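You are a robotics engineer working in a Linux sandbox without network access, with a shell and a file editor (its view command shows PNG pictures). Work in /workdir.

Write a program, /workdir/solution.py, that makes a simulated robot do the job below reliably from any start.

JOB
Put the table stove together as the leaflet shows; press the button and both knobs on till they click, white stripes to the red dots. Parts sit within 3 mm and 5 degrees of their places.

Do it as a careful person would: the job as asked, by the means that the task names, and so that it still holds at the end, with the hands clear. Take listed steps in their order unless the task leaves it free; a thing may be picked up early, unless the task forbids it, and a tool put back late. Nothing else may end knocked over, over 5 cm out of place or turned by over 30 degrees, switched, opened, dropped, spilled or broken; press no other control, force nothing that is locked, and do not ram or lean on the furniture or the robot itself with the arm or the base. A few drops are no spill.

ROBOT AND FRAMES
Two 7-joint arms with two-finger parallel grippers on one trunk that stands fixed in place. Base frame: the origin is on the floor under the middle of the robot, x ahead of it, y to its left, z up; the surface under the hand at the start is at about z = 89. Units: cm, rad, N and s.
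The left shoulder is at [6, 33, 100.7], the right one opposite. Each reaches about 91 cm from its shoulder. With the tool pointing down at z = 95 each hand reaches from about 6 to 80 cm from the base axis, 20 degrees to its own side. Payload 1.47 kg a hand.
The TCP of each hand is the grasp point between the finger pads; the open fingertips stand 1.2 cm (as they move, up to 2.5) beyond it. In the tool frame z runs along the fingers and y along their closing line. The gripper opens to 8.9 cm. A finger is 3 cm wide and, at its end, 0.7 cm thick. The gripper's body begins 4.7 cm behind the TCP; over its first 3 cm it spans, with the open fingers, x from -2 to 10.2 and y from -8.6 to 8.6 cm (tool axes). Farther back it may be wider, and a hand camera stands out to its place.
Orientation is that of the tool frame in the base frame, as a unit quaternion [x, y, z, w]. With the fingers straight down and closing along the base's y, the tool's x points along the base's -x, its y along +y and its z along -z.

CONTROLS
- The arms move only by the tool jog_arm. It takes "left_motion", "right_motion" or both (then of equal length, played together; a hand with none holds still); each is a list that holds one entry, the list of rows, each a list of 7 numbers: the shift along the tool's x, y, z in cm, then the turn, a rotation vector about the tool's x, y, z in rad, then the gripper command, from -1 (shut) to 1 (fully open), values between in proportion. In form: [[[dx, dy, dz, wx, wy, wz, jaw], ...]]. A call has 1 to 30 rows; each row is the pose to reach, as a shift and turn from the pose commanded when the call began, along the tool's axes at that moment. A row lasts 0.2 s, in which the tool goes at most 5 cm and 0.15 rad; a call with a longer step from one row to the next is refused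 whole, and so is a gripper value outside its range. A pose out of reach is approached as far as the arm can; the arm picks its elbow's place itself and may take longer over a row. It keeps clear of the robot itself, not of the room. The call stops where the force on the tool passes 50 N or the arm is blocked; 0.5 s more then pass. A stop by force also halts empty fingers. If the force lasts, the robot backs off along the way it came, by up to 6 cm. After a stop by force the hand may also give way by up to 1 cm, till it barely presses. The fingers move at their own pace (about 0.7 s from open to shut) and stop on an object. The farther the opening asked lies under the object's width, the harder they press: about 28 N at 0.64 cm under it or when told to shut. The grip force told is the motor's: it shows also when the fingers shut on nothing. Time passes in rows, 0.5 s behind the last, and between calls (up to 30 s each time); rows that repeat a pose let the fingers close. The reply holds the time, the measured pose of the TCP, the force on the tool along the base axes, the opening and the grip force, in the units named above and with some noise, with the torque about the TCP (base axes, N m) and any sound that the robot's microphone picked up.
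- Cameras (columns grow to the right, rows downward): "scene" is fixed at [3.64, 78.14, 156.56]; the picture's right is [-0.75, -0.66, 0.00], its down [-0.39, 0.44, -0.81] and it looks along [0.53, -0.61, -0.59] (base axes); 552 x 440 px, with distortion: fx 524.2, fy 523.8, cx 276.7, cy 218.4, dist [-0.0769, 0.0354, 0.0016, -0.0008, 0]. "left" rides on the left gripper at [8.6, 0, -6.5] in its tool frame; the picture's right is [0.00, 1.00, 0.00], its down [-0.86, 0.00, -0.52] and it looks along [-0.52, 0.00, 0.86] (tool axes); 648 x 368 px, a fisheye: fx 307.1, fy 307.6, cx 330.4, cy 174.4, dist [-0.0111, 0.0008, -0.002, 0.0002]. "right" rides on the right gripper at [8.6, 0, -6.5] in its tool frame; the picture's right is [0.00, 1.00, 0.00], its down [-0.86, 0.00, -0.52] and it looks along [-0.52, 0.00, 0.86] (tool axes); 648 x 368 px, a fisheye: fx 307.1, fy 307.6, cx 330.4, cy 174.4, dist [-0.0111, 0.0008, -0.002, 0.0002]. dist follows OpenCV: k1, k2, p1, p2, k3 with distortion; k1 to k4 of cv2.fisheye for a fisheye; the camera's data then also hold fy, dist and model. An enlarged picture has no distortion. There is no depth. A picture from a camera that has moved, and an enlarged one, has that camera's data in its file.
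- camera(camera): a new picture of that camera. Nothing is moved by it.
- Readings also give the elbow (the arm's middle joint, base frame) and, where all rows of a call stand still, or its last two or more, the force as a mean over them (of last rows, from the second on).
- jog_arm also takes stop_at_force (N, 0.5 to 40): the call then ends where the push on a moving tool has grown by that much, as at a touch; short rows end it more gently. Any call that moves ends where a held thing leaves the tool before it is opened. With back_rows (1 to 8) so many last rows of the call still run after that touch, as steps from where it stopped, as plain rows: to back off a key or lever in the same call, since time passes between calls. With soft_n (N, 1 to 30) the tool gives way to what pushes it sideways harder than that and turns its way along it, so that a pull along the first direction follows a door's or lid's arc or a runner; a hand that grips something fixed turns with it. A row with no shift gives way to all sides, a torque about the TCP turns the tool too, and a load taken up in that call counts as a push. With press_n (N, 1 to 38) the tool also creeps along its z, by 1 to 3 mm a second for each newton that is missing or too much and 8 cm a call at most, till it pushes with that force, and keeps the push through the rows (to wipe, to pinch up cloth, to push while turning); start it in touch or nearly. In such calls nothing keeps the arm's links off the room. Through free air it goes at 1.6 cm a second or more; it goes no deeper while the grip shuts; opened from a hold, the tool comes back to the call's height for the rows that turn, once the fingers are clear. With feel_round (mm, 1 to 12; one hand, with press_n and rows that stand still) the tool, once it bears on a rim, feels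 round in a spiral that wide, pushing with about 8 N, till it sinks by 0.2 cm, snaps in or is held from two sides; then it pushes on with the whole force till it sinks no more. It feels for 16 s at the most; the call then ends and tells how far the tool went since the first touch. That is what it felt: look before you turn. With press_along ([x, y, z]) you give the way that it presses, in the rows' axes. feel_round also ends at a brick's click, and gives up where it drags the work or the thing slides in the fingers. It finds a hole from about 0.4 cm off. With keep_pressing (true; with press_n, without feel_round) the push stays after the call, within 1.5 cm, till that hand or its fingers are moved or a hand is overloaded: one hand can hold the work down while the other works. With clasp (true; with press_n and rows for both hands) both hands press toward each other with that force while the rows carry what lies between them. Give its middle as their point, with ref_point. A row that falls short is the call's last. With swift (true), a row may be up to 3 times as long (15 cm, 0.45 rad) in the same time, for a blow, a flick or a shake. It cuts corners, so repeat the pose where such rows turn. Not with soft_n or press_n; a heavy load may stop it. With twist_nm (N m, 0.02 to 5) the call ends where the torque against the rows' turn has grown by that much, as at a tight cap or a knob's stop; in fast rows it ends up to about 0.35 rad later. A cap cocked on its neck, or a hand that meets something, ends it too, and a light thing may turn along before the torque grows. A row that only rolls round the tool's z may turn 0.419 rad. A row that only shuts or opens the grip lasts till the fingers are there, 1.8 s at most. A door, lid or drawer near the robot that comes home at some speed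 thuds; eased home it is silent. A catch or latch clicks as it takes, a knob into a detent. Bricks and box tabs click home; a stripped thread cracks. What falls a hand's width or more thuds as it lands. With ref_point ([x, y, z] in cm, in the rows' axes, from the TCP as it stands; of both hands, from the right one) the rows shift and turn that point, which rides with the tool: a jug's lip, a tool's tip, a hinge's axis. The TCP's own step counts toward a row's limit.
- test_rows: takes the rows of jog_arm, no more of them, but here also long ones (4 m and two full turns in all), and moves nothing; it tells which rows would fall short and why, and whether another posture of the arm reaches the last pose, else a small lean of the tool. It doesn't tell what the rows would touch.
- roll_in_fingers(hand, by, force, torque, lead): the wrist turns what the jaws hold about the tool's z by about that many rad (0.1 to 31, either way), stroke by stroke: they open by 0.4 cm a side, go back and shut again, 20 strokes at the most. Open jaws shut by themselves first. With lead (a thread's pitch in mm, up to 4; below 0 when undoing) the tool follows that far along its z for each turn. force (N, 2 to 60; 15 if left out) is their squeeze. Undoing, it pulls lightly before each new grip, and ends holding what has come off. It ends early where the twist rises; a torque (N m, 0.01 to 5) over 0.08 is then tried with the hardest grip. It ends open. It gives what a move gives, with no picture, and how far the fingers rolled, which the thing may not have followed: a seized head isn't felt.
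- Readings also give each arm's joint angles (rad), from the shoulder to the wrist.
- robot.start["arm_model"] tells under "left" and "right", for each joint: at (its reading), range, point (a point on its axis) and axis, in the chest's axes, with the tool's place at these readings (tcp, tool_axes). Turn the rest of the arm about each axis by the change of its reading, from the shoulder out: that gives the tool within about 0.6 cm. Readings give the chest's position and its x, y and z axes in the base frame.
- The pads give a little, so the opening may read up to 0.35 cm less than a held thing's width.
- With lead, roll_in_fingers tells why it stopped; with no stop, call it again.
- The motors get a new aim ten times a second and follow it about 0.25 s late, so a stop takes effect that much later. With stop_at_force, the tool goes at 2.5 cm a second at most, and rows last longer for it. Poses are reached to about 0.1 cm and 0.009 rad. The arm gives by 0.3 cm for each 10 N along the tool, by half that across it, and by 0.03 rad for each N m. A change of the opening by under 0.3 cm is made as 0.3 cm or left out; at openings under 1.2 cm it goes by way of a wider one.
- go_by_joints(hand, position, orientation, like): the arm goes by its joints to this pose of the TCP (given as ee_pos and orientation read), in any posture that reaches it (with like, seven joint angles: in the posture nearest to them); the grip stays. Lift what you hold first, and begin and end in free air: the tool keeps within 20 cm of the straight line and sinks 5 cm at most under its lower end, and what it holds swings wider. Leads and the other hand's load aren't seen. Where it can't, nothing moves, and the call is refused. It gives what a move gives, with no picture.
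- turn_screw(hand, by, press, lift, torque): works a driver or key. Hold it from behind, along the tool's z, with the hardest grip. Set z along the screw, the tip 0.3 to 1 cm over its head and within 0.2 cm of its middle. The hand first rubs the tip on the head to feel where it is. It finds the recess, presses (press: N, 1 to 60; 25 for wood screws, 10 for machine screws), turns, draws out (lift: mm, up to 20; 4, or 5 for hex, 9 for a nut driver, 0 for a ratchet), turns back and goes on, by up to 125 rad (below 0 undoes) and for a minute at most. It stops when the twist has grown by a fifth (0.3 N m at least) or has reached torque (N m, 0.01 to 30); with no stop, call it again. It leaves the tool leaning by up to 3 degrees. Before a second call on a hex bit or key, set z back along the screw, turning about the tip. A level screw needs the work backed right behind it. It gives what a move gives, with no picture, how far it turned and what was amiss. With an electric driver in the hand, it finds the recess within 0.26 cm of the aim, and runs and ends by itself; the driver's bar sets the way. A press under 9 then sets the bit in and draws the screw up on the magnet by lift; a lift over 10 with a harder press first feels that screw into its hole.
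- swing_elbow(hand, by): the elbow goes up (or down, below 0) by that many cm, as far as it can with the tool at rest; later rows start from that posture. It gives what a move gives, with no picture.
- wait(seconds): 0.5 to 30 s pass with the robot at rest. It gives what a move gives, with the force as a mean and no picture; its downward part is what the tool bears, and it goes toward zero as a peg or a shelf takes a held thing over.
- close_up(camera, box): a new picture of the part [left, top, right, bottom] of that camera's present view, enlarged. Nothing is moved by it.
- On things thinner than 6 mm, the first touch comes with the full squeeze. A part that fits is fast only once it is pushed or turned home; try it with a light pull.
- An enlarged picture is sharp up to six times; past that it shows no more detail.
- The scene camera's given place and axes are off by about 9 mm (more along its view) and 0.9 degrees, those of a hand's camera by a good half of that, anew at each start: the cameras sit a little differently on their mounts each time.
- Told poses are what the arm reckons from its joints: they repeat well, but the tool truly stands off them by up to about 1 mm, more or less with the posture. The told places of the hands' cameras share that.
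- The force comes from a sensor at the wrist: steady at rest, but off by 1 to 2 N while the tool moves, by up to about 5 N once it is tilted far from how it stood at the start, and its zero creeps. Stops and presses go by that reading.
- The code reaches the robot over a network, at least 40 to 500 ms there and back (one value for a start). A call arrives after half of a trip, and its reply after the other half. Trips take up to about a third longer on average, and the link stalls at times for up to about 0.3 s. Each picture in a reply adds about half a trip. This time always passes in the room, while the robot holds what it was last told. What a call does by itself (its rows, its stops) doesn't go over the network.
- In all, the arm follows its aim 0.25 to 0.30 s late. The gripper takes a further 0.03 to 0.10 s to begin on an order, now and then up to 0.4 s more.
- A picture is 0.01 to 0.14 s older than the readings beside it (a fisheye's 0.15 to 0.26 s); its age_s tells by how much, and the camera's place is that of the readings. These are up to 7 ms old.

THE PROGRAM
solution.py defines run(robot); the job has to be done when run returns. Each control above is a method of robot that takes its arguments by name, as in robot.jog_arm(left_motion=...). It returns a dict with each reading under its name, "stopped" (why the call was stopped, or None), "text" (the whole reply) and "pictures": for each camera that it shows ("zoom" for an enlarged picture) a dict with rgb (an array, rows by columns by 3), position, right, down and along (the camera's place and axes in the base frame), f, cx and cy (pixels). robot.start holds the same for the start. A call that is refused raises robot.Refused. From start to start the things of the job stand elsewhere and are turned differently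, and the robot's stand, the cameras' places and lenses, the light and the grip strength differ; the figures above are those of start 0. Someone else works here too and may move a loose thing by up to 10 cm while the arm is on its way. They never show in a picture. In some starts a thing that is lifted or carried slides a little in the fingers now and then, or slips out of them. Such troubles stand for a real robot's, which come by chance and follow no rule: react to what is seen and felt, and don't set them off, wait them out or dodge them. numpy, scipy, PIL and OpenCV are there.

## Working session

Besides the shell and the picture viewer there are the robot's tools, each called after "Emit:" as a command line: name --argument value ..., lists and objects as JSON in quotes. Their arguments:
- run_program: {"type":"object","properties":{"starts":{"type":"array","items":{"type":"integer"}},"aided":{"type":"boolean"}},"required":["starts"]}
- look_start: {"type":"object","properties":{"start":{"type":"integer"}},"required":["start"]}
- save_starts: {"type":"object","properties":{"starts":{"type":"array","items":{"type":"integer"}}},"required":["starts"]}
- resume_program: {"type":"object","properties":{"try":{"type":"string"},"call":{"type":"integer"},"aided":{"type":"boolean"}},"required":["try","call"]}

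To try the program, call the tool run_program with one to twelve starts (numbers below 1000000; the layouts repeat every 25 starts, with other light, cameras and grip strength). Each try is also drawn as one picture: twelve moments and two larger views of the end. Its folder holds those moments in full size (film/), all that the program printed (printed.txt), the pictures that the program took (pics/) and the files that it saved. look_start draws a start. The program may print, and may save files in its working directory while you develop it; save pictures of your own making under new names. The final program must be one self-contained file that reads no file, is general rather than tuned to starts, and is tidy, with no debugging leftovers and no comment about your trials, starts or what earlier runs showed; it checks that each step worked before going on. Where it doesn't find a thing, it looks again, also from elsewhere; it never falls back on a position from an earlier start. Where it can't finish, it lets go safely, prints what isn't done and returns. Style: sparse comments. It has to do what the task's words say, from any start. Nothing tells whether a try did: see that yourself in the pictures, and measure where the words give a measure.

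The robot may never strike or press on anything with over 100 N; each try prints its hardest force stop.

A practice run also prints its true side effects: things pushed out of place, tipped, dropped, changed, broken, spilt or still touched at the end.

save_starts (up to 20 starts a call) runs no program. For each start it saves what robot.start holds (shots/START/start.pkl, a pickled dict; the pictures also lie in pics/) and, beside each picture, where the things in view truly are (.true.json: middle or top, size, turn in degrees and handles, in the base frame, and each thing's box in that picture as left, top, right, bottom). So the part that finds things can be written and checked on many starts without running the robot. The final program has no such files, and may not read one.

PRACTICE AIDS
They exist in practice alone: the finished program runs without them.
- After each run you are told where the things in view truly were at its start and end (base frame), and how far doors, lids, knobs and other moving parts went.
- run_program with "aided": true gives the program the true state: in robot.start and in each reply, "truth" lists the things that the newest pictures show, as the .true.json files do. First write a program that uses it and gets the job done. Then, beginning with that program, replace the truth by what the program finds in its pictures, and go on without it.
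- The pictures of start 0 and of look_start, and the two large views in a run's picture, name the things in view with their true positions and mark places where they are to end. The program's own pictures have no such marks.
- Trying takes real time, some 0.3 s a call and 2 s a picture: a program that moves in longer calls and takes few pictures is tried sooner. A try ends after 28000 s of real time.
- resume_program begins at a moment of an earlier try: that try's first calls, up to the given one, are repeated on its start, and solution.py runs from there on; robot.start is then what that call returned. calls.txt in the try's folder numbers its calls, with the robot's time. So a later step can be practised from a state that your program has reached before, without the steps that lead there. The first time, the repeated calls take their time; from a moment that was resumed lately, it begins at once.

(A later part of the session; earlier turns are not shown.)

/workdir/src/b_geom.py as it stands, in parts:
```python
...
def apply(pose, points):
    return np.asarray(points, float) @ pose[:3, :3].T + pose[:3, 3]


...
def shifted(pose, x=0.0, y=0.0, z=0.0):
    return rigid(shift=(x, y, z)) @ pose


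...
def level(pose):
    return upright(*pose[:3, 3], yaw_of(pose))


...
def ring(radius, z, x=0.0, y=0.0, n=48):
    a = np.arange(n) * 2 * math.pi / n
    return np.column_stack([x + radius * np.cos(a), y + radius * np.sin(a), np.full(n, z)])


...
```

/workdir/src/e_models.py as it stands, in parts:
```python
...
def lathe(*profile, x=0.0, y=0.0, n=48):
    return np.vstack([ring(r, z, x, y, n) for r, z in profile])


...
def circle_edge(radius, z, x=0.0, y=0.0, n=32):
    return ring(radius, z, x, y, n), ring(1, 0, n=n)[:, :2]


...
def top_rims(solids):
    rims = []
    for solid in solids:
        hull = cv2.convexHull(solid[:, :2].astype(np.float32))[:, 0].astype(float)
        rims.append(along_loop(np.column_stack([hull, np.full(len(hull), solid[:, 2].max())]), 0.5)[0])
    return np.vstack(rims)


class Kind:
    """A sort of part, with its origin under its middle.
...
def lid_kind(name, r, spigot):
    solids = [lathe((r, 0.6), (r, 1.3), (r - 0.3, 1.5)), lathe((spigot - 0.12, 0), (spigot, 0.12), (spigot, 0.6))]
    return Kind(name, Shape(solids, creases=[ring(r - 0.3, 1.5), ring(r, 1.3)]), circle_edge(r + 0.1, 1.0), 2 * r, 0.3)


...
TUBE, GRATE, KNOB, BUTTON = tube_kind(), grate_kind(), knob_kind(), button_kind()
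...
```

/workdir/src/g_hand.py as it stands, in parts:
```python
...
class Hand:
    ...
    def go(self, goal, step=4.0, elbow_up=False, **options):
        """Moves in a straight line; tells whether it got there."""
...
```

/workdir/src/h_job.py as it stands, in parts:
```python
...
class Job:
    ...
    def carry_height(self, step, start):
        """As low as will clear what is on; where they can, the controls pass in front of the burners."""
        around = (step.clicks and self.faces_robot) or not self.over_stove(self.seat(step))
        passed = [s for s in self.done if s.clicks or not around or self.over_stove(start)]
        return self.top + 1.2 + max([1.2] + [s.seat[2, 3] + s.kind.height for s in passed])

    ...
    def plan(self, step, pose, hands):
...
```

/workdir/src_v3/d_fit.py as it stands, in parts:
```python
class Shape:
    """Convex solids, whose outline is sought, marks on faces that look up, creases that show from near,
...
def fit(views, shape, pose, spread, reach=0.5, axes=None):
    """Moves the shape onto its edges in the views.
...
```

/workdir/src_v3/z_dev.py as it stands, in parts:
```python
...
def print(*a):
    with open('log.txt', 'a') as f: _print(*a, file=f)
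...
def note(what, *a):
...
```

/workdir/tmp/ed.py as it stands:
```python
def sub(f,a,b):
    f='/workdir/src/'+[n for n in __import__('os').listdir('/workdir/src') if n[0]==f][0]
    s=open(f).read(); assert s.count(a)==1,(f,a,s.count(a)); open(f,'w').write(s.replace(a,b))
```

```bash
cd /workdir && cat src/h_job.py
```

```text
# ---------------------------------------------------------------- the job


class Step:
    """A part's place in the stove's axes, how high over it the part enters, whether it clicks on,
    and the side on which it is sought first (0: that of its seat)."""

    def __init__(self, kind, place, entry=0.0, clicks=False, tray=0):
        self.kind, self.seat, self.entry, self.clicks, self.tray = kind, upright(*place), entry, clicks, tray
        self.name = f"{kind.name} on the stove's {'left' if place[1] > 0 else 'right'}"


def leaflet_steps():
    # A knob slips over its keyed shaft best when it is aimed a hair toward the front.
    knob_x = CONTROLS_X - 0.06
    return ([Step(TUBE, (0, y, 0), 1.2) for y in BURNER_YS]
            + [Step(crown, (0, y, 0), 1.2, tray=side) for crown, y, side in zip(CROWNS, BURNER_YS, (1, -1))]
            + [Step(lid, (0, y, 2.4), 0.6, tray=side) for lid, y, side in zip(LIDS, BURNER_YS, (1, -1))]
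            + [Step(GRATE, (0, y, 0), 0.6) for y in BURNER_YS]
            + [Step(KNOB, (knob_x, y, 0), 0.8, clicks=True) for y in SHAFT_YS]
            + [Step(BUTTON, (CONTROLS_X, BUTTON_Y, 0), 0.8, clicks=True, tray=-1)])


def grips(kind, pitch):
    """Poses of the tool in the part's axes; a leaning hand takes it near the pads' low corner."""
    slide = min(0.6, 2 * pitch)
    edge = (-kind.offset, 0, kind.tip + (1.5 - slide) * math.tan(pitch))
    grip = tool_pose(edge, math.pi, pitch) @ rigid(shift=(slide, 0, -fingertip(kind.width)))
    return [grip, upright(0, 0, 0, math.pi) @ grip] if kind is KNOB else [grip]


def thumbs(kind):
    """Poses, in the part's axes, in which the shut fingers touch its top: flat, or leaning on their low corner."""
    return [tool_pose((0, 0, kind.height), math.pi, pitch) @ rigid(shift=(1.3 * bool(pitch), 0, -fingertip(0)))
            for pitch in (0, 0.2, 0.4, 0.6, 0.8)]


class Plan:
    """Which hand takes a part, how, where the part lies, and which way round it goes on its seat."""

    def __init__(self, step, hand, grip, part, turn, cost):
        self.step, self.kind, self.hand, self.grip, self.part, self.turn = step, step.kind, hand, grip, part, turn
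        self.cost, self.held = cost, None

    @property
    def pick(self):
        return self.part @ self.grip

    @property
    def carried(self):
        return self.hand.eye @ self.held

    def tool_for(self, pose):
        return pose @ inv(self.carried) @ self.hand.pose


class Job:
    # Where to look for parts: spots ahead and to the side of the stove's middle, and the wrist's turn.
    # At a turn below 0 the camera faces away from the window, whose glare greys the black parts.
    LOOKOUTS = (-1.5, 33.5, -1.5), (-8.5, 33.5, 0.0), (-15.5, 12, -1.5), (0, 8, -1.5), (-1.5, 33.5, 1.5), (0, 8, 0.8)
    # Views of the stove that calibrate a hand's camera: spot, height, wrist's turn, pitch.
    CALIBRATION = ((-5, 6, 15, -1.8, 0.0), (-5, 8, 9, -0.7, 0.35), (-3, 9, 7, 0.0, 0.2),
                   (-7, 5, 12, 0.6, 0.1), (-4, 7, 12, 1.8, 0.15))
    # Bare spots on the stove's top where one hand may put a part down for the other.
    RELAYS = (-12.4, -13.5, 0.0), (0.0, 0.0, 0.0)
    # Ways in which a part may have moved in the fingers: across, along, and tipping.
    SLIDES = (0, 0, 0), (0, -0.1, 0.1), (0, -0.4, 0), (0.4, 0, 0), (-0.4, 0, 0)

    def __init__(self, robot):
        self.hands = {hand.side: hand for hand in (Hand(robot, "left"), Hand(robot, "right"))}
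        self.busy, self.stove = self.hands[1], upright(60, 0, STOVE_Z)
        self.todo, self.done, self.doubtful = leaflet_steps(), [], []
        self.loose, self.failed_grips, self.last_seen = [], [], None

    # -- the room

    @property
    def top(self):
        return self.stove[2, 3]

    @property
    def free_height(self):
        return self.top + GRATE.height + 4.5

    @property
    def middle(self):
        return apply(self.stove, STOVE_BODY[:, :2].mean(0).tolist() + [0])

    @property
    def faces_robot(self):
        return self.stove[0, 0] > 0.9

    def over_stove(self, pose, margin=0.0):
        place, corners = (inv(self.stove) @ pose)[:2, 3], STOVE_BODY[:, :2]
        return bool(np.all((place > corners.min(0) - margin) & (place < corners.max(0) + margin)))

    def carry_height(self, step, start):
        """As low as will clear what is on; where they can, the controls pass in front of the burners."""
        around = (step.clicks and self.faces_robot) or not self.over_stove(self.seat(step))
        passed = [s for s in self.done if s.clicks or not around or self.over_stove(start)]
        return self.top + 1.2 + max([1.2] + [s.seat[2, 3] + s.kind.height for s in passed])

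    def seat(self, step):
        return self.stove @ step.seat

    def body(self):
        return [apply(self.stove, STOVE_BODY)]

    def mounted(self):
        return [solid for step in self.done for solid in step.kind.shape.placed(self.seat(step))]

    def obstacles(self, beside):
        """The upper rims of all that stands around, but for what is at that pose."""
        things = [(step.kind, self.seat(step)) for step in self.done] + self.loose
        return ([apply(self.stove, top_rims([STOVE_BODY]))]
                + [apply(pose, kind.rims) for kind, pose in things if 1.5 < apart(pose, beside) < 25])

    def move(self, hand, goal, height=None, step=4.0):
        if not hand.travel(goal, self.free_height if height is None else height, step):
            raise Trouble(f"the {hand.name} hand stopped short: {hand.state['stopped'] or 'out of reach'}")

    def rest(self, hand):
        return tool_pose((46, self.stove[1, 3] + 40 * hand.side, self.top + 17), hand.side * 2.6)

    def use(self, hand, where):
        """Clears the other hand out of the way of work at that pose."""
        other, self.busy = self.hands[-hand.side], hand
        rest = self.rest(other)
        back = tool_pose((28, np.clip(rest[1, 3], -33, 33), self.top + 27), other.side * 2.6)
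        if apart(other.aim, back) > 3:
            if apart(other.aim, rest) > 3:
                self.move(other, rest)
            if apart(where, rest) < 25:
                if apart(hand.aim, rest) < 32:
                    self.move(hand, self.rest(hand))
                self.move(other, back)
        return hand

    # -- the stove and the cameras

    def find_stove(self, views):
        def best_in(views):
            return best_of([f for view in views for f in search(view, STOVE, STOVE_Z, (60, 0), (25, 32), 3)
                            if f.shown > 0.5])

        found = best_in(views)
        for side, y, turn in ((1, 12, -1.5), (-1, -8, 1.5), (1, 5, 0), (-1, -5, 0)):
            if found.score < 0.8:
                hand = self.use(self.hands[side], self.stove)
                self.move(hand, hand.above((55, y, STOVE_Z), 20, turn))
                found = best_of([found, best_in([hand.look()])])
        if found.score < 0.65:
            raise Trouble("the stove was not found")
        self.stove = upright(*found.pose[:2, 3], STOVE_Z, yaw_of(found.pose))

    def calibrate(self, hand):
        """Finds how the camera sits on the hand, and where the stove is, from several views of it."""
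        seen = []
        for x, y, height, turn, pitch in self.CALIBRATION:
            spot = self.stove[:3, 3] + (x, hand.side * y, 0)
            self.move(self.use(hand, self.stove), hand.above(spot, height, hand.side * turn, pitch))
            view = hand.zoom(spot, 12)
            found = best_of([fit([view], STOVE.shape, f.pose, [1, 1, 1, 0.05, 0.05, 0.05], reach=0.4)
                             for f in search(view, STOVE, self.top, self.stove[:2, 3], (3, 3), 2)])
            if found.score > 0.7:
                seen.append((view, found))
        if len(seen) < 3:
            raise Trouble(f"the {hand.name} camera does not see the stove well")
        self.stove = upright(*self.stove[:3, 3], yaw_of(best_of(found for _, found in seen).pose))

        def misfit(x):
            stove = self.stove @ upright(*x[6:])
            gaps = [x[:6] / [1, 1, 1, 0.02, 0.02, 0.02], [(stove[2, 3] - STOVE_Z) / 0.05]]
            for view, found in seen:
                lever = np.eye(6)
                lever[:3, 3:] = np.cross(np.eye(3), apply(inv(found.pose), view.eye))
                cov = found.cov + lever @ np.diag([0.03 ** 2] * 3 + [0.001 ** 2] * 3) @ lever.T
                gap = six_of(inv(found.pose) @ view.pose @ inv(view.told @ twist(x[:6])) @ stove)
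                gaps.append(np.linalg.solve(np.linalg.cholesky(cov), gap))
            return np.concatenate(gaps)

        x = least_squares(misfit, np.zeros(10), loss="soft_l1", f_scale=2.0).x
        note("calibrated", hand, seen, misfit(x), x)
        if np.sqrt(np.mean(misfit(x) ** 2)) > 4:
            raise Trouble(f"the views of the {hand.name} camera do not agree")
        hand.mount, self.stove = x[:6], self.stove @ upright(*x[6:])

    def prepare(self):
        for views in ([hand.lens for hand in self.hands.values()], [], []):
            try:
                self.find_stove(views)
                for side in (-1, 1):
                    self.calibrate(self.hands[side])
                return
            except Trouble as trouble:
                print(trouble)
        raise Trouble("the stove could not be measured")

    def sight_stove(self, plan):
        """Takes the stove's place anew, as this hand's camera sees it from over the seat."""
        seat = self.seat(plan.step)
        covers = self.mounted() + plan.kind.shape.placed(plan.carried)
        view = plan.hand.zoom(seat[:3, 3], 12).covered(covers)
        found = fit([view], STOVE.shape, self.stove, [0.15, 0.15, 0.05, 0.002, 0.002, 0.005], 0.4, seat)
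        note("stove", plan.step, view, self.stove, found)
        if found.score > 0.7:
            self.stove = level(found.pose @ plan.step.seat) @ inv(plan.step.seat)
            return True
        found = best_of(search(plan.hand.look().covered(covers), STOVE, self.top, self.stove[:2, 3], (11, 11), 3))
        if found.score < 0.7:
            raise Trouble("the stove is not where it was")
        pose = min(found.pose, turned_about(found.pose), key=lambda way: angle_between(way, self.stove))
        self.stove = upright(*pose[:2, 3], self.top, yaw_of(pose))
        return False

    # -- finding and taking a part

    def lookouts(self, step):
        first = step.tray or math.copysign(1, self.seat(step)[1, 3] - self.middle[1])
        spots = [(x, side * y, turn) for side in (first, -first) for x, y, turn in self.LOOKOUTS]
        if self.last_seen is not None:
            spots.insert(0, (*(self.last_seen[:2, 3] - self.middle[:2]), -1.5))
        return spots

    def survey(self, step, x, y, turn):
        """Looks round a spot, notes the loose parts there, and gives the fits of the step's part."""
        spot = upright(*(self.middle + (x, y, TRAY_Z - STOVE_Z)))
        hand = self.use(self.hands[1 if y > 0 else -1], spot)
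        self.move(hand, hand.above(spot[:3, 3], 23 if abs(y) > 20 else 26, turn, back=6.5 * bool(turn)))
        view, fits = hand.look(), []
        for kind in dict.fromkeys(s.kind for s in self.todo):
            for found in search(view.covered(self.body()), kind, spot[2, 3] - 0.1, spot[:2, 3] + (5, 0), (30, 25)):
                ahead = found.pose[0, 3] - self.middle[0]
                # The table ends in front; the leaflet, with its drawings of the parts, stands behind.
                if self.over_stove(found.pose) or ahead < -27 or (kind is not GRATE and ahead > 18):
                    continue
                if kind is step.kind:
                    fits.append(found)
                if found.score > 0.6:
                    self.loose.append((kind, found.pose))
        if abs(y) < 26:
            view, half = view.covered(self.mounted()), np.ptp(self.body()[0], axis=0) / 2
            levels = self.top + np.unique([0, step.seat[2, 3], step.seat[2, 3] + step.entry])
            fits += [f for z in levels for f in search(view, step.kind, z, self.middle, half, 6)
                     if all(apart(f.pose, self.seat(s)) > 2 for s in self.done if s.kind is step.kind)]
        note("survey", view, fits)
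        return sorted(fits, key=lambda f: -f.score)

    def best_turn(self, hand, kind, pose, grip, height):
        """The best way round to hold the part at that pose: its cost and the turn."""
        rims, best = self.obstacles(pose), (math.inf, None)
        points, firsts = np.vstack(rims), np.cumsum([0] + [len(rim) for rim in rims[:-1]])
        for turn in kind.turns():
            tool = pose @ turn @ grip
            if hand.reaches(tool) and hand.reaches(raised_to(tool, height)):
                gaps = np.minimum.reduceat(gripper_gaps(tool, kind.width + 1.4, points), firsts)
                cost = 0.15 * abs(hand.angles(tool)[0]) + np.sum(3 * np.maximum(0, 1.3 - gaps) ** 2 + 5 * (gaps < 0.15))
                cost += sum(2 * (tool[:3, 1] @ g[:3, 1]) ** 6 for g in self.failed_grips if apart(g, tool) < 3)
                if apart(hand.aim, tool) < 6:
                    cost += 0.3 * angle_between(hand.aim, tool)
                best = min(best, (cost, turn), key=lambda b: b[0])
        return best

    def plan(self, step, pose, hands):
        kind, best, least = step.kind, None, math.inf
        for hand in hands:
            across = apart(pose, self.rest(self.hands[-hand.side])) < 25
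            for pitch in np.arange(0, kind.lean + 0.01, 0.05):
                own = 3 * pitch + 0.3 * (hand is not self.busy) + 1.5 * across
                for grip in grips(kind, pitch) if own < least else ():
                    height = max(self.free_height, self.carry_height(step, pose) + grip[2, 3])
                    (cost, turn), (more, seat_turn) = (self.best_turn(hand, kind, at, grip, height)
                                                       for at in (pose, self.seat(step)))
                    if own + cost + more < least:
                        least = own + cost + more
                        best = Plan(step, hand, grip, pose @ turn, seat_turn, least)
        return best

    def plan_in_two(self, step, pose, hands):
        """The first of two moves: to where the other hand reaches the part, or round where it lies."""
        kind, local, ways = step.kind, inv(self.stove) @ pose, []
        places = [place for place in self.RELAYS if kind is not GRATE and
                  all(apart(upright(*place), s.seat) > s.kind.radius + kind.radius + 0.5 for s in self.done)]
        if kind is KNOB:
            places += [(*local[:3, 3], yaw_of(local) + turn) for turn in (-2.0, -1.6, -1.2, 1.2, 1.6, 2.0)]
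        for halt in (Step(kind, place) for place in places):
            first, second = self.plan(halt, pose, hands), self.plan(step, self.seat(halt), self.hands.values())
            if first and second:
                ways.append((first.cost + second.cost, first))
        return min(ways, key=lambda way: way[0])[1] if ways else None

    def examine(self, step, pose):
        """Looks closely at a part, from above it and from where it will be taken. Gives a plan or None."""
        kind, views = step.kind, []

        def plan_for(hands):
            return self.plan(step, pose, hands) or self.plan_in_two(step, pose, hands)

        plan = plan_for(self.hands.values())
        for near in (False, True):
            if plan is None:
                return None
            hand = self.use(plan.hand, pose)
            if near:
                hand.set_opening(kind.width + 1.4)
                self.move(hand, shifted(plan.pick, z=kind.height - kind.tip + 2.5), self.passing_height(plan))
            else:
                back = plan.pick[:2, 0] * -4.5
                goal = raised_to(shifted(plan.pick, *back, 6 + kind.radius), self.free_height)
                self.move(hand, hand.within_reach(goal))
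            view = hand.zoom(apply(pose, kind.shape.middle), kind.radius + 2.0)
            views.append(view.covered(self.mounted() if self.over_stove(pose) else self.body()))
            found = best_of(search(views[-1], kind, pose[2, 3], pose[:2, 3], (2, 2), 2, thorough=True))
            note("examine", kind, views[-1], found)
            if found.score < 0.48 or apart(found.pose, pose) > (0.6 if near else 3):
                self.failed_grips.append(plan.pick)
                return None
            if near:
                tilt = 0.03 * (tilt_of(found.pose) > 1e-4)
                found = fit(views, kind.shape, found.pose, [0.3, 0.3, 0.3, tilt, tilt, 0.1 * bool(kind.period)], 0.25)
                note("examined", kind, views, found)
            pose = found.pose
            plan = plan_for([hand])
        return plan

    def passing_height(self, plan):
        """How high the hand has to be to turn over the part."""
        return self.free_height if self.over_stove(plan.part, 4.5) else plan.pick[2, 3] + 6

    def seek(self, step):
        self.loose, tried = [], []
        for least in (0.6, 0.45):
            for lookout in self.lookouts(step):
                for _ in range(3):
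                    poses = [f.pose for f in self.survey(step, *lookout)
                             if f.score > least and sum(math.dist(f.pose[:3, 3], p[:3, 3]) < 2 for p in tried) < 2]
                    if not poses:
                        break
                    plan = self.examine(step, poses[0])
                    if plan:
                        return plan
                    tried.append(poses[0])
                    self.clear(self.busy)
        return None

    def take(self, plan):
        hand, kind = plan.hand, plan.kind
        self.last_seen = plan.part
        self.move(hand, shifted(plan.pick, z=kind.height - kind.tip + 0.7), self.passing_height(plan))
        if not hand.go(plan.pick, 0.4, stop_at_force=5) and hand.pose[2, 3] > plan.pick[2, 3] + 0.2:
            self.failed_grips.append(plan.pick)
            raise Trouble("the fingers met something")
        hand.set_opening(0)
        note("gripped", plan)
        if not hand.holds(kind):
            self.failed_grips.append(plan.pick)
            raise Trouble(f"the grip is {hand.opening:.1f} cm wide")
        plan.held = inv(hand.eye) @ plan.part

    def clear(self, hand):
        """Lifts the empty hand away and opens it."""
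        hand.go(hand.within_reach(raised_to(hand.aim, self.free_height)))
        hand.set_opening(FULL_OPENING)

    # -- setting it in place

    def see_held(self, plan):
        """Finds how the part sits in the fingers now."""
        hand, kind = plan.hand, plan.kind
        if not hand.holds(kind):
            raise Trouble("the part slipped")
        view = hand.zoom(apply(plan.carried, kind.shape.middle), kind.radius + 1.0)
        pose, yaw = plan.carried, 0.02 * bool(kind.period)
        axes = pose @ upright(-kind.offset, 0, kind.tip + 0.7)
        found = fit([view], kind.shape, pose, [0.1, 0.1, 0.03, 0.01, 0.02, yaw], 0.15, axes)
        found.score += 0.08
        note("tight", found)
        if found.score < 0.9:
            starts = [axes @ twist([x, 0, z, 0, pitch, 0]) for x, z, pitch in self.SLIDES]
            found = best_of([found] + [fit([view], kind.shape, start @ inv(axes) @ pose,
                                           [0.3, 0.1, 0.3, 0.01, 0.1, yaw], 0.35, start) for start in starts])
        note("held", hand, kind, view, pose, axes, found)
        if found.score < 0.4:
            raise Trouble("the part is not seen in the fingers")
        plan.held = inv(view.pose) @ found.pose

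    def over_seat(self, plan, rise):
        return plan.tool_for(shifted(self.seat(plan.step) @ plan.turn, z=rise))

    def height_of(self, plan):
        return plan.carried[2, 3] - self.seat(plan.step)[2, 3]

    def carry(self, plan):
        hand, height = plan.hand, self.carry_height(plan.step, plan.part)
        self.move(hand, raised_to(hand.aim, height + hand.pose[2, 3] - plan.part[2, 3]), step=2.5)
        self.see_held(plan)
        lifted = plan.tool_for(raised_to(level(plan.carried), height))
        away = self.stove[:2, 0] if self.faces_robot else np.array([1.0, 0.0])
        behind = (plan.carried - self.seat(plan.step))[:2, 3] @ away
        if behind > (0.5 if plan.step.clicks else 3):
            self.move(hand, shifted(lifted, *away * -behind), lifted[2, 3], 2.5)
        self.move(hand, self.over_seat(plan, plan.step.entry + 1.2), lifted[2, 3], 2.5)

    def align(self, plan):
        hand = plan.hand
        for _ in range(5):
            self.see_held(plan)
            steady = not self.over_stove(self.seat(plan.step)) or self.sight_stove(plan)
            goal = self.over_seat(plan, plan.step.entry + 1.2)
            if steady and apart(goal, hand.pose) < 0.4 and angle_between(goal, hand.pose) < 0.04:
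                return
            self.move(hand, goal, self.carry_height(plan.step, plan.carried) + plan.grip[2, 3], 2.5)
        raise Trouble("the part does not keep still in the fingers")

    def lower(self, plan):
        """Lowers the part into its seat; tells whether it got there."""
        hand, step = plan.hand, plan.step
        entry, home = self.over_seat(plan, step.entry + 0.35), self.over_seat(plan, -0.15)
        hand.clicked = False
        hand.go(entry, 0.5)
        hand.settle(entry)
        hand.go(home, 0.15, stop_at_force=6)
        note("lowered", step, plan)
        if self.height_of(plan) > 0.3 and hand.holds(plan.kind):
            hand.press(12, feel_round=3)
            note("felt", step, plan)
        if not hand.holds(plan.kind):
            raise Trouble("the part slipped")
        return self.height_of(plan) < (0.5 if step.clicks else 0.3)

    def insert(self, plan):
        for _ in range(3):
            self.align(plan)
            if self.lower(plan):
                return
            self.move(plan.hand, self.over_seat(plan, plan.step.entry + 1.2), step=1.0)
        raise Trouble("the part does not go in")

    def let_go(self, plan):
        hand, kind = plan.hand, plan.kind
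        hand.set_opening(max(kind.width + 1.4, hand.opening + 0.8))
        hand.go(shifted(hand.aim, z=kind.height - kind.tip + 2.5), 1.0)

    def abandon(self, plan):
        """Takes a part that is still in the fingers back to where it lay, and lets go."""
        hand = plan.hand
        if plan.held is not None and hand.opening > 0.3:
            height = self.carry_height(plan.step, self.stove) + plan.grip[2, 3] + 1
            hand.travel(shifted(plan.tool_for(plan.part), z=2), height, 2.5)
            hand.go(shifted(hand.aim, z=-2.6), 0.3, stop_at_force=4)
        if plan.held is not None:
            self.last_seen = plan.carried
        self.let_go(plan)

    def push_home(self, step):
        """Presses on a seated part with the tips of the shut fingers; tells whether it clicked."""
        seat = self.seat(step)
        ways = [(*self.best_turn(hand, BUTTON, seat, touch, self.free_height), touch, hand)
                for touch in thumbs(step.kind) for hand in self.hands.values()]
        _, turn, touch, hand = min(ways, key=lambda way: way[0] + 3 * (math.pi - tilt_of(way[2])))
        if turn is None:
            return False
        self.move(self.use(hand, seat), shifted(seat @ turn @ touch, z=1.5))
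        hand.set_opening(0)
        hand.clicked = False
        hand.go(seat @ turn @ touch, 0.2, stop_at_force=4)
        hand.press_till_click(38)
        note("thumbed", hand.name, hand.clicked, hand.pose[:3, 3] - (seat @ turn @ touch)[:3, 3], hand.reading("contact_force"))
        hand.go(shifted(hand.aim, z=3), 1.0)
        return hand.clicked

    def in_place(self, step):
        """Whether the part is seen on its seat, from where the hand let go or else from above."""
        hand, kind, seat = self.busy, step.kind, self.seat(step)
        hand.set_opening(FULL_OPENING)
        for turn in (None, -1.5, 0.5):
            if turn is not None:
                self.move(hand, hand.above(seat[:3, 3], 12, turn))
            view = hand.zoom(apply(seat, kind.shape.middle), kind.radius + 1.5)
            found = fit([view], kind.shape, seat, [0.1, 0.1, 0.1, 0.03, 0.03, 0.1 * bool(kind.period)], 0.3)
            note("check", step, view, seat, found)
            off = six_of(inv(seat) @ found.pose)
            if found.score > 0.45 and np.linalg.norm(off[:3]) < 0.3 and np.linalg.norm(off[3:]) < math.radians(5):
                return True
        return False

    def put_on(self, plan):
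        """Takes the part to the plan's seat and lets go; tells whether it is fast there."""
        try:
            self.take(plan)
            self.carry(plan)
            self.insert(plan)
            fast = plan.step.clicks and plan.hand.press_on(plan.kind.push)
        except Trouble:
            note("trouble", self.busy)
            self.abandon(plan)
            raise
        self.let_go(plan)
        self.last_seen = self.seat(plan.step)
        return fast

    def do(self, step):
        """Puts a part on; tells whether it was then seen in its place and, if it clicks on, is fast."""
        self.failed_grips, self.last_seen, placed, fast = [], None, False, False
        for _ in range(7):
            try:
                plan = None if fast else self.seek(step)
                if plan is None:
                    break
                placed = False
                fast = self.put_on(plan)
                placed, heard = plan.step is step, plan.hand.clicked
                if placed:
                    if step.clicks and not (fast and heard):
                        fast = self.push_home(step) or heard
                    if self.in_place(step):
                        return fast == step.clicks
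            except Trouble as trouble:
                print(f"{step.name}: {trouble}")
                self.clear(self.busy)
        if not placed:
            raise Trouble(f"the {step.name} could not be put on")
        return False

    def assemble(self):
        self.prepare()
        while self.todo:
            note("step", self.todo[0])
            if not self.do(self.todo[0]):
                self.doubtful.append(self.todo[0])
            self.done.append(self.todo.pop(0))

    def withdraw(self):
        self.clear(self.busy)
        self.busy.travel(self.rest(self.busy), self.free_height)


def run(robot):
    job = Job(robot)
    for stage in (job.assemble, job.withdraw):
        try:
            stage()
        except Trouble as trouble:
            print(f"Stopped: {trouble}")
    for step in job.doubtful:
        print(f"Put on, but not seen in its place or not heard to click: {step.name}")
    print("Not done: " + ", ".join(step.name for step in job.todo) if job.todo else "All parts are on.")
```

```bash
cd /workdir && cat tmp/ev_flip.py && cat tmp/faults.py && cat final.sh faulty.sh build.sh && cat tmp/ed.py && ls runs | tail -8
```

```text
from lf import *
from multiprocessing import Pool
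FL=rigid(rot([np.pi,0,0]),(0,0,1.5))
def under(kind,r,sp):
    return Shape([apply(FL,s) for s in kind.shape.solids],creases=[ring(r,0.9),ring(sp,1.38),ring(sp-0.12,1.5)])
U={LIDS[0]:under(LIDS[0],2.9,2.1),LIDS[1]:under(LIDS[1],2.35,1.6)}
def lid_views(d):
    import re
    out=[]
    for f in sorted(glob.glob(d+'/pics/*_zoom.json')):
        j=json.load(open(f)); out.append((f[:-5],j))
    L=open(d+'/log.txt').read().split('\n'); kind=None; res=[]
    for l in L:
        if l.startswith('STEP'): kind={'large lid':LIDS[0],'small lid':LIDS[1]}.get(l[5:14])
        m=re.match(r' examined [\d.]+ \[\s*(\S+)\s+(\S+)\s+(\S+).* tilt (\d+)',l)
        if m and kind: res.append((kind.name,np.array(m.groups()[:3],float),int(m.group(4))))
    got=[]
    for name,p,tilt in res:
        kind=KINDS[name]
        for f,j in out:
            o=np.array(j['position']); dist=np.linalg.norm(o-p)
            c=np.column_stack([j['right'],j['down'],j['along']]).T@(p+(0,0,.75)-o); uv=c[:2]/c[2]*j['f']+(j['cx'],j['cy'])
            if 13.5<dist<26 and c[2]>0 and np.abs(uv-324).max()<60 and 3.5<324/j['f']*dist<6.5:
                v=View(load_pic(f)); b=best_of(search(v,kind,p[2]+(0.4 if tilt>90 else 0),p[:2],(2,2),2,thorough=True))
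                if b.score>0.48:
                    u=fit([v],U[kind],level(b.pose),[0.3,0.3,0.5,0,0,0],0.4)
                    got.append((tilt,round(dist),round(b.score,2),round(u.score,2),f.split('runs/')[1]))
    return got
if __name__=='__main__':
    ds=[d for d in sorted(glob.glob('/workdir/runs/02[0-8]_start*')) if os.path.exists(d+'/log.txt')]
    with Pool(2) as p: R=sorted(set(sum(p.map(lid_views,ds),[])))
    up=[r for r in R if r[0]<90]; print(len(up),'upright; worst',sorted(up,key=lambda r:r[2]-r[3])[:6])
    print('flipped',[r for r in R if r[0]>90])


# practice-only fault injection
_F = dict(rng=None, drop=None, mute=False, offset=None, mode=MODE)
_jog, _do, _see = Hand.jog, Job.do, Job.see_held
def _fjog(self, rows, **options):
    if _F['drop'] is not None and self.jaw == -1 and self.opening > 0.3 and not options and len(rows) > 4:
        _F['drop'] -= 1
        if _F['drop'] < 0:
            _F['drop'] = None
            k = int(_F['rng'].integers(2, len(rows) - 1)); jaw = 2 * (self.opening + 0.7) / FULL_OPENING - 1
            full = [[float(v) for v in r] + [-1.0 if i < k else float(jaw)] for i, r in enumerate(rows[:k + 2])]
            self.robot.jog_arm(**{f"{self.name}_motion": [full]})
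            self.state = self.robot.jog_arm(**{f"{self.name}_motion": [[[0.0] * 6 + [-1.0]] * 2]})
            self.state = dict(self.state, stopped='INJECTED slip')
            print('INJECT drop at', self.pose[:3, 3], 'stove', (inv(_D['job'].stove) @ self.pose)[:3, 3])
            return
    _jog(self, rows, **options)
def _fdo(self, step):
    if _F['rng'] is None: _F['rng'] = np.random.default_rng(int(abs(self.stove[0, 3] * 1e4)))
    r = _F['rng']
    if 'drop' in _F['mode']: _F['drop'] = 0 if 'seat' not in _F['mode'] else None
    if 'mute' in _F['mode']: _F['mute'] = step.clicks and r.random() < 0.7; print('INJECT mute', _F['mute']) if step.clicks else 0
    _F['seat'] = 'seat' in _F['mode']
    if 'offset' in _F['mode']: _F['offset'] = ring(r.uniform(0.2, 0.8), 0, n=24)[r.integers(24)]
    try: return _do(self, step)
    except Trouble as t: print('GAVE UP', t); self.skipped.append(step)
_ptc = Hand.press_till_click
def _fptc(self, most):
    if _F['mute'] and self.opening > 0.3: return
    _ptc(self, most)
Hand.press_till_click = _fptc
_lower = Job.lower
def _flower(self, plan):
    if _F.get('seat'):
        _F['seat'] = False; h = plan.hand; r = _F['rng']
        h.go(shifted(h.aim, *ring(r.uniform(0.4, 1.6), 0, n=24)[r.integers(24)])); h.set_opening(plan.kind.width + 0.7); h.set_opening(0)
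        print('INJECT drop over seat'); raise Trouble('INJECTED')
    if _F['offset'] is not None:
        print('INJECT offset', _F['offset']); plan.held = inv(plan.hand.eye) @ shifted(plan.carried, *_F['offset']); _F['offset'] = None
    return _lower(self, plan)
def _fassemble(self):
    self.skipped = []
    self.prepare()
    while self.todo:
        note("step", self.todo[0])
        if not self.do(self.todo[0]): print('DOUBTFUL')
        s = self.todo.pop(0)
        if s not in self.skipped: self.done.append(s)
Hand.jog, Job.do, Job.lower, Job.assemble = _fjog, _fdo, _flower, _fassemble
_far = re.search(r'far(\d+)', _F['mode'])
if _far:
    _reaches = Hand.reaches
    def _freaches(self, pose):
        job = _D['job']
        return _reaches(self, pose) and not (job.over_stove(pose, 3) and self.stretch(pose) > REACH - int(_far.group(1)) - {KNOB: -2, BUTTON: 3, GRATE: -2}.get(job.todo[0].kind, 0))
    Hand.reaches = _freaches
#!/bin/sh
cd /workdir; cat src/[a-h]_*.py | grep -v '^ *note(' > solution.py; python3 -c "import ast;ast.parse(open('solution.py').read())"; python3 -m pyflakes solution.py; wc -l solution.py; grep -n 'note(' solution.py; awk 'length>120{print FILENAME": "FNR}' solution.py
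#!/bin/sh
cd /workdir; ./build.sh; sed "s/MODE/'$1'/" tmp/faults.py >> solution.py
#!/bin/sh
cd /workdir; cat src/*.py > solution.py; python3 -c "import ast;ast.parse(open('solution.py').read())"; python3 -m pyflakes solution.py 2>/dev/null; wc -l solution.py
def sub(f,a,b):
    f='/workdir/src/'+[n for n in __import__('os').listdir('/workdir/src') if n[0]==f][0]
    s=open(f).read(); assert s.count(a)==1,(f,a,s.count(a)); open(f,'w').write(s.replace(a,b))
025_start40
026_start115
026_start65
026_start90
027_start90
028_start134
028_start140
028_start165
```

```bash
cd /workdir && cp -r src src_v4 && cd tmp && python3 - <<'EOF'
from ed import sub
sub('e','''def lid_kind(name, r, spigot):
    solids = [lathe((r, 0.6), (r, 1.3), (r - 0.3, 1.5)), lathe((spigot - 0.12, 0), (spigot, 0.12), (spigot, 0.6))]
    return Kind(name, Shape(solids, creases=[ring(r - 0.3, 1.5), ring(r, 1.3)]), circle_edge(r + 0.1, 1.0), 2 * r, 0.3)
''','''def lid_kind(name, r, spigot):
    solids = [lathe((r, 0.6), (r, 1.3), (r - 0.3, 1.5)), lathe((spigot - 0.12, 0), (spigot, 0.12), (spigot, 0.6))]
    kind = Kind(name, Shape(solids, creases=[ring(r - 0.3, 1.5), ring(r, 1.3)]), circle_edge(r + 0.1, 1.0), 2 * r, 0.3)
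    kind.overturned = Shape([s * (1, 1, -1) + (0, 0, kind.height) for s in solids],
                            creases=[ring(r, 0.9), ring(spigot, 1.38), ring(spigot - 0.12, 1.5)])
    return kind
''')
sub('e','''        self.rims = top_rims(shape.solids)
''','''        self.rims, self.overturned = top_rims(shape.solids), None
''')
sub('f','''def search(view, kind, z, middle, half, count=4, thorough=False):''','''def upside_down(view, kind, found):
    if kind.overturned is None:
        return False
    return fit([view], kind.overturned, level(found.pose), [0.3, 0.3, 0.5, 0, 0, 0], 0.4).score > found.score


def search(view, kind, z, middle, half, count=4, thorough=False):''')
sub('h','''                self.failed_grips.append(plan.pick)
                return None
            if near:
''','''                self.failed_grips.append(plan.pick)
                return None
            if upside_down(views[-1], kind, found):
                print(f"The {kind.name} seems to lie upside down.")
                self.failed_grips.append(plan.pick)
                return None
            if near:
''')
sub('h','''    def carry(self, plan):
        hand, height = plan.hand, self.carry_height(plan.step, plan.part)
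''','''    def draw_out(self, plan):
        """Slides a part that lies under a grate's bar out from there."""
        bars = [apply(pose, GRATE.rims) for kind, pose in self.loose if kind is GRATE]
        if bars and plan.kind is not GRATE:
            away = min(plan.part[:2, 3] - np.vstack(bars)[:, :2], key=np.linalg.norm)
            lack = plan.kind.radius + 0.4 - np.linalg.norm(away)
            if lack > 0:
                note("draw_out", lack, away)
                plan.hand.go(shifted(plan.hand.aim, *away * lack / np.linalg.norm(away), 0.2), 0.3, stop_at_force=5)

    def carry(self, plan):
        hand, height = plan.hand, self.carry_height(plan.step, plan.part)
        self.draw_out(plan)
''')
EOF
cd /workdir; cat src/z_dev.py
```

```text
import pickle as _pickle, time as _time, traceback as _tb
np.set_printoptions(precision=3, suppress=True, linewidth=200)
_D = dict(n=0, truth={}, job=None, recs=[])
_print = print
def print(*a):
    with open('log.txt', 'a') as f: _print(*a, file=f)
def _draw(view, items, name, crop=False):
    im = ((view.rgb[:, :, ::-1] / 255.0) ** 0.7 * 255).astype(np.uint8)
    k = 2 if view.fisheye else 1
    im = cv2.resize(im, None, fx=k, fy=k, interpolation=cv2.INTER_CUBIC)
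    for shape, pose, *rest in items:
        p, n, t, _ = outline(view, shape, pose)
        if len(p):
            uv = (view.project(apply(pose, p)) + 0.5) * k - 0.5
            for u in uv[::1 if view.fisheye else 2]: cv2.circle(im, (int(u[0] * 16), int(u[1] * 16)), 12, (0, 255, 0), -1, cv2.LINE_AA, 4)
            if rest: cv2.putText(im, rest[0], tuple(int(v) for v in uv.mean(0)), 0, 0.5, (0, 255, 255), 1)
    cv2.putText(im, f"{_D['n']} {name}", (4, 16), 0, 0.6, (0, 255, 255), 2)
    cv2.imwrite(f"dev_{_D['n']:03d}_{name.replace(' ', '_')}.jpg", im)
def _true(kind, pose):
    best = None
    for t in _D.get('last') or []:
        if kind.name.split()[-1] in t['name'] and 'tray' not in t['name']:
            d = np.hypot(*(np.array(t['centre'][:2]) - pose[:2, 3]))
            if best is None or d < best[0]: best = d, t
    if best is None: return ''
    t = best[1]
    return f"TRUE d={np.array(t['centre']) - apply(pose, kind.shape.middle)} yaw {t['yaw'] + 90} tilt {t['tilt']}"
def note(what, *a):
    job = _D['job']
    if what == 'calibrated':
        hand, seen, r, x = a
        print(' calib', hand.name, x[:6], six_of(job.stove @ upright(*x[6:])), [round(f.score, 2) for _, f in seen], 'rms', np.sqrt(np.mean(r[7:].reshape(-1, 6) ** 2, axis=1)).round(1))
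    elif what == 'survey':
        view, fits = a
        kind = job.todo[0].kind
        print(' survey', ' '.join(f"{f.score:.2f}({f.pose[0,3]:.1f},{f.pose[1,3]:.1f},{f.pose[2,3]:.1f})" for f in fits if f.score > 0.45))
        _draw(view, [(k.shape, p, k.name) for k, p in job.loose if k is not kind] + [(kind.shape, f.pose, f"{f.score:.2f}") for f in fits if f.score > 0.45], 'survey')
    elif what == 'examine':
        kind, view, f = a
        print(' examine', round(f.score, 2), None if f.pose is None else f.pose[:3, 3].round(2))
        if f.score < 0.65: _draw(view, [] if f.pose is None else [(kind.shape, f.pose)], 'examine')
    elif what == 'examined':
        kind, views, f = a
        print(' examined', round(f.score, 2), six_of(f.pose), _true(kind, f.pose))
        _draw(views[-1], [(kind.shape, f.pose)], 'examined')
    elif what == 'gripped':
        plan, = a; h = plan.hand; t, l = h.angles(h.pose)
        print(' gripped', h.name, 'w', h.opening, 'F', h.reading('grasp_force'), f'turn {t:.2f} lean {np.linalg.norm(l):.2f}', 'gap', round(gripper_gaps(plan.pick, plan.kind.width + 1.4, np.vstack(job.obstacles(plan.part))).min(), 2))
    elif what == 'tight':
        _D['tight'] = a[0].score
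    elif what == 'held':
        hand, kind, view, pose, axes, f = a
        print(' held', round(_D['tight'], 2), round(f.score, 2), six_of(inv(axes) @ f.pose @ inv(pose) @ axes), 'w', hand.opening, _true(kind, f.pose))
        _draw(view, [(kind.shape, f.pose)], 'held')
        _D['recs'].append(_pack(view, what='held', kind=kind.name, pose=pose, axes=axes, found=f.pose, n=_D['n']))
    elif what == 'stove':
        step, view, old, f = a
        print(' stove', round(f.score, 2), round(f.shown, 2), six_of(inv(old @ step.seat) @ f.pose @ step.seat))
        if f.score < 0.85: _draw(view, [(STOVE.shape, f.pose)], 'stove')
    elif what in ('lowered', 'pressed', 'felt', 'pulled'):
        step, plan = a; hand = plan.hand
        print('', what, plan.carried[:3, 3] - job.seat(step)[:3, 3], 'F', hand.reading('contact_force'), 'w', hand.opening)
    elif what == 'check':
        step, view, seat, f = a
        print(' check', round(f.score, 2), six_of(inv(seat) @ f.pose), _true(step.kind, seat))
        _draw(view, [(step.kind.shape, f.pose)], 'check')
    elif what == 'trouble':
        print('TROUBLE at call', _D['n'], a[0].pose[:3, 3], 'w', a[0].opening)
        a[0].robot.wait(seconds=2)
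        r = a[0].robot.camera(camera='scene'); a[0].look()
        for t in (r.get('truth') or []) + (_D.get('last') or []):
            if job.todo[0].kind.name.split()[-1] in t['name']: print('      ', t['name'], t['centre'], t['yaw'], t['tilt'])
    elif what == 'step':
        print('STEP', a[0].name, 'call', _D['n'], 't', max(h.state['t'] for h in job.hands.values()))
    else:
        print(' ', what, *a)
def _pack(view, **more):
    d = {k: v for k, v in view.__dict__.items() if k not in ('smooth', 'rgb')}
    d['png'] = cv2.imencode('.png', view.rgb)[1]
    return dict(view=d, truth=_D.get('last'), **more)
def job_elbow(name):
    return [h for h in _D['job'].hands.values() if h.name == name][0].reading('elbow')
class _Spy:
    def __init__(self, robot): self._r = robot; self.start = robot.start; self.Refused = robot.Refused
    def __getattr__(self, name):
        def call(**kw):
            r = getattr(self._r, name)(**kw); _D['n'] += 1
            if r.get('truth'): _D['last'] = r['truth']
            extra = [l for l in r['text'].split('\n') if l.strip() and not l.startswith(('left_', 'right_', 'chest', 't:', 'right joints allow', 'left joints allow'))]
            extra = [l for l in extra if not l.startswith('stops so far')]
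            extra = ['TOUCH' if 'changed by as much as was asked' in l else l for l in extra]
            if name not in ('camera', 'close_up') and (extra or r.get('stopped')): print('    ', _D['n'], name, extra)
            if name == 'swing_elbow' and 0: print('    swing', kw, job_elbow(kw['hand']), '->', r[kw['hand'] + '_elbow'], r[kw['hand'] + '_ee_pos'])
            if 'right_elbow' in r:
                wall = min(_D['job'].stove[1, 3], 13) - 65
                _D['elbow'] = min(_D.get('elbow', 99), round(r['right_elbow'][1] - wall, 1))
                if r['right_elbow'][1] - wall < 11 and 'right_motion' in kw: print('    ELBOW', _D['n'], r['right_elbow'], r['right_ee_pos'])
            return r
        return call
_Job = Job
class Job(_Job):
    def __init__(self, robot):
        _D['job'] = self
        super().__init__(robot)
_run = run
def run(robot):
    t0 = _time.process_time()
    try: _run(_Spy(robot))
    except Exception: print(_tb.format_exc()); raise
    finally: _pickle.dump(_D['recs'], open('recs.pkl', 'wb')); print('END calls', _D['n'], 'cpu', round(_time.process_time() - t0, 1), 'elbow', _D.get('elbow'))
```

```bash
cd /workdir && ./build.sh
```

```text
1409 solution.py
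```

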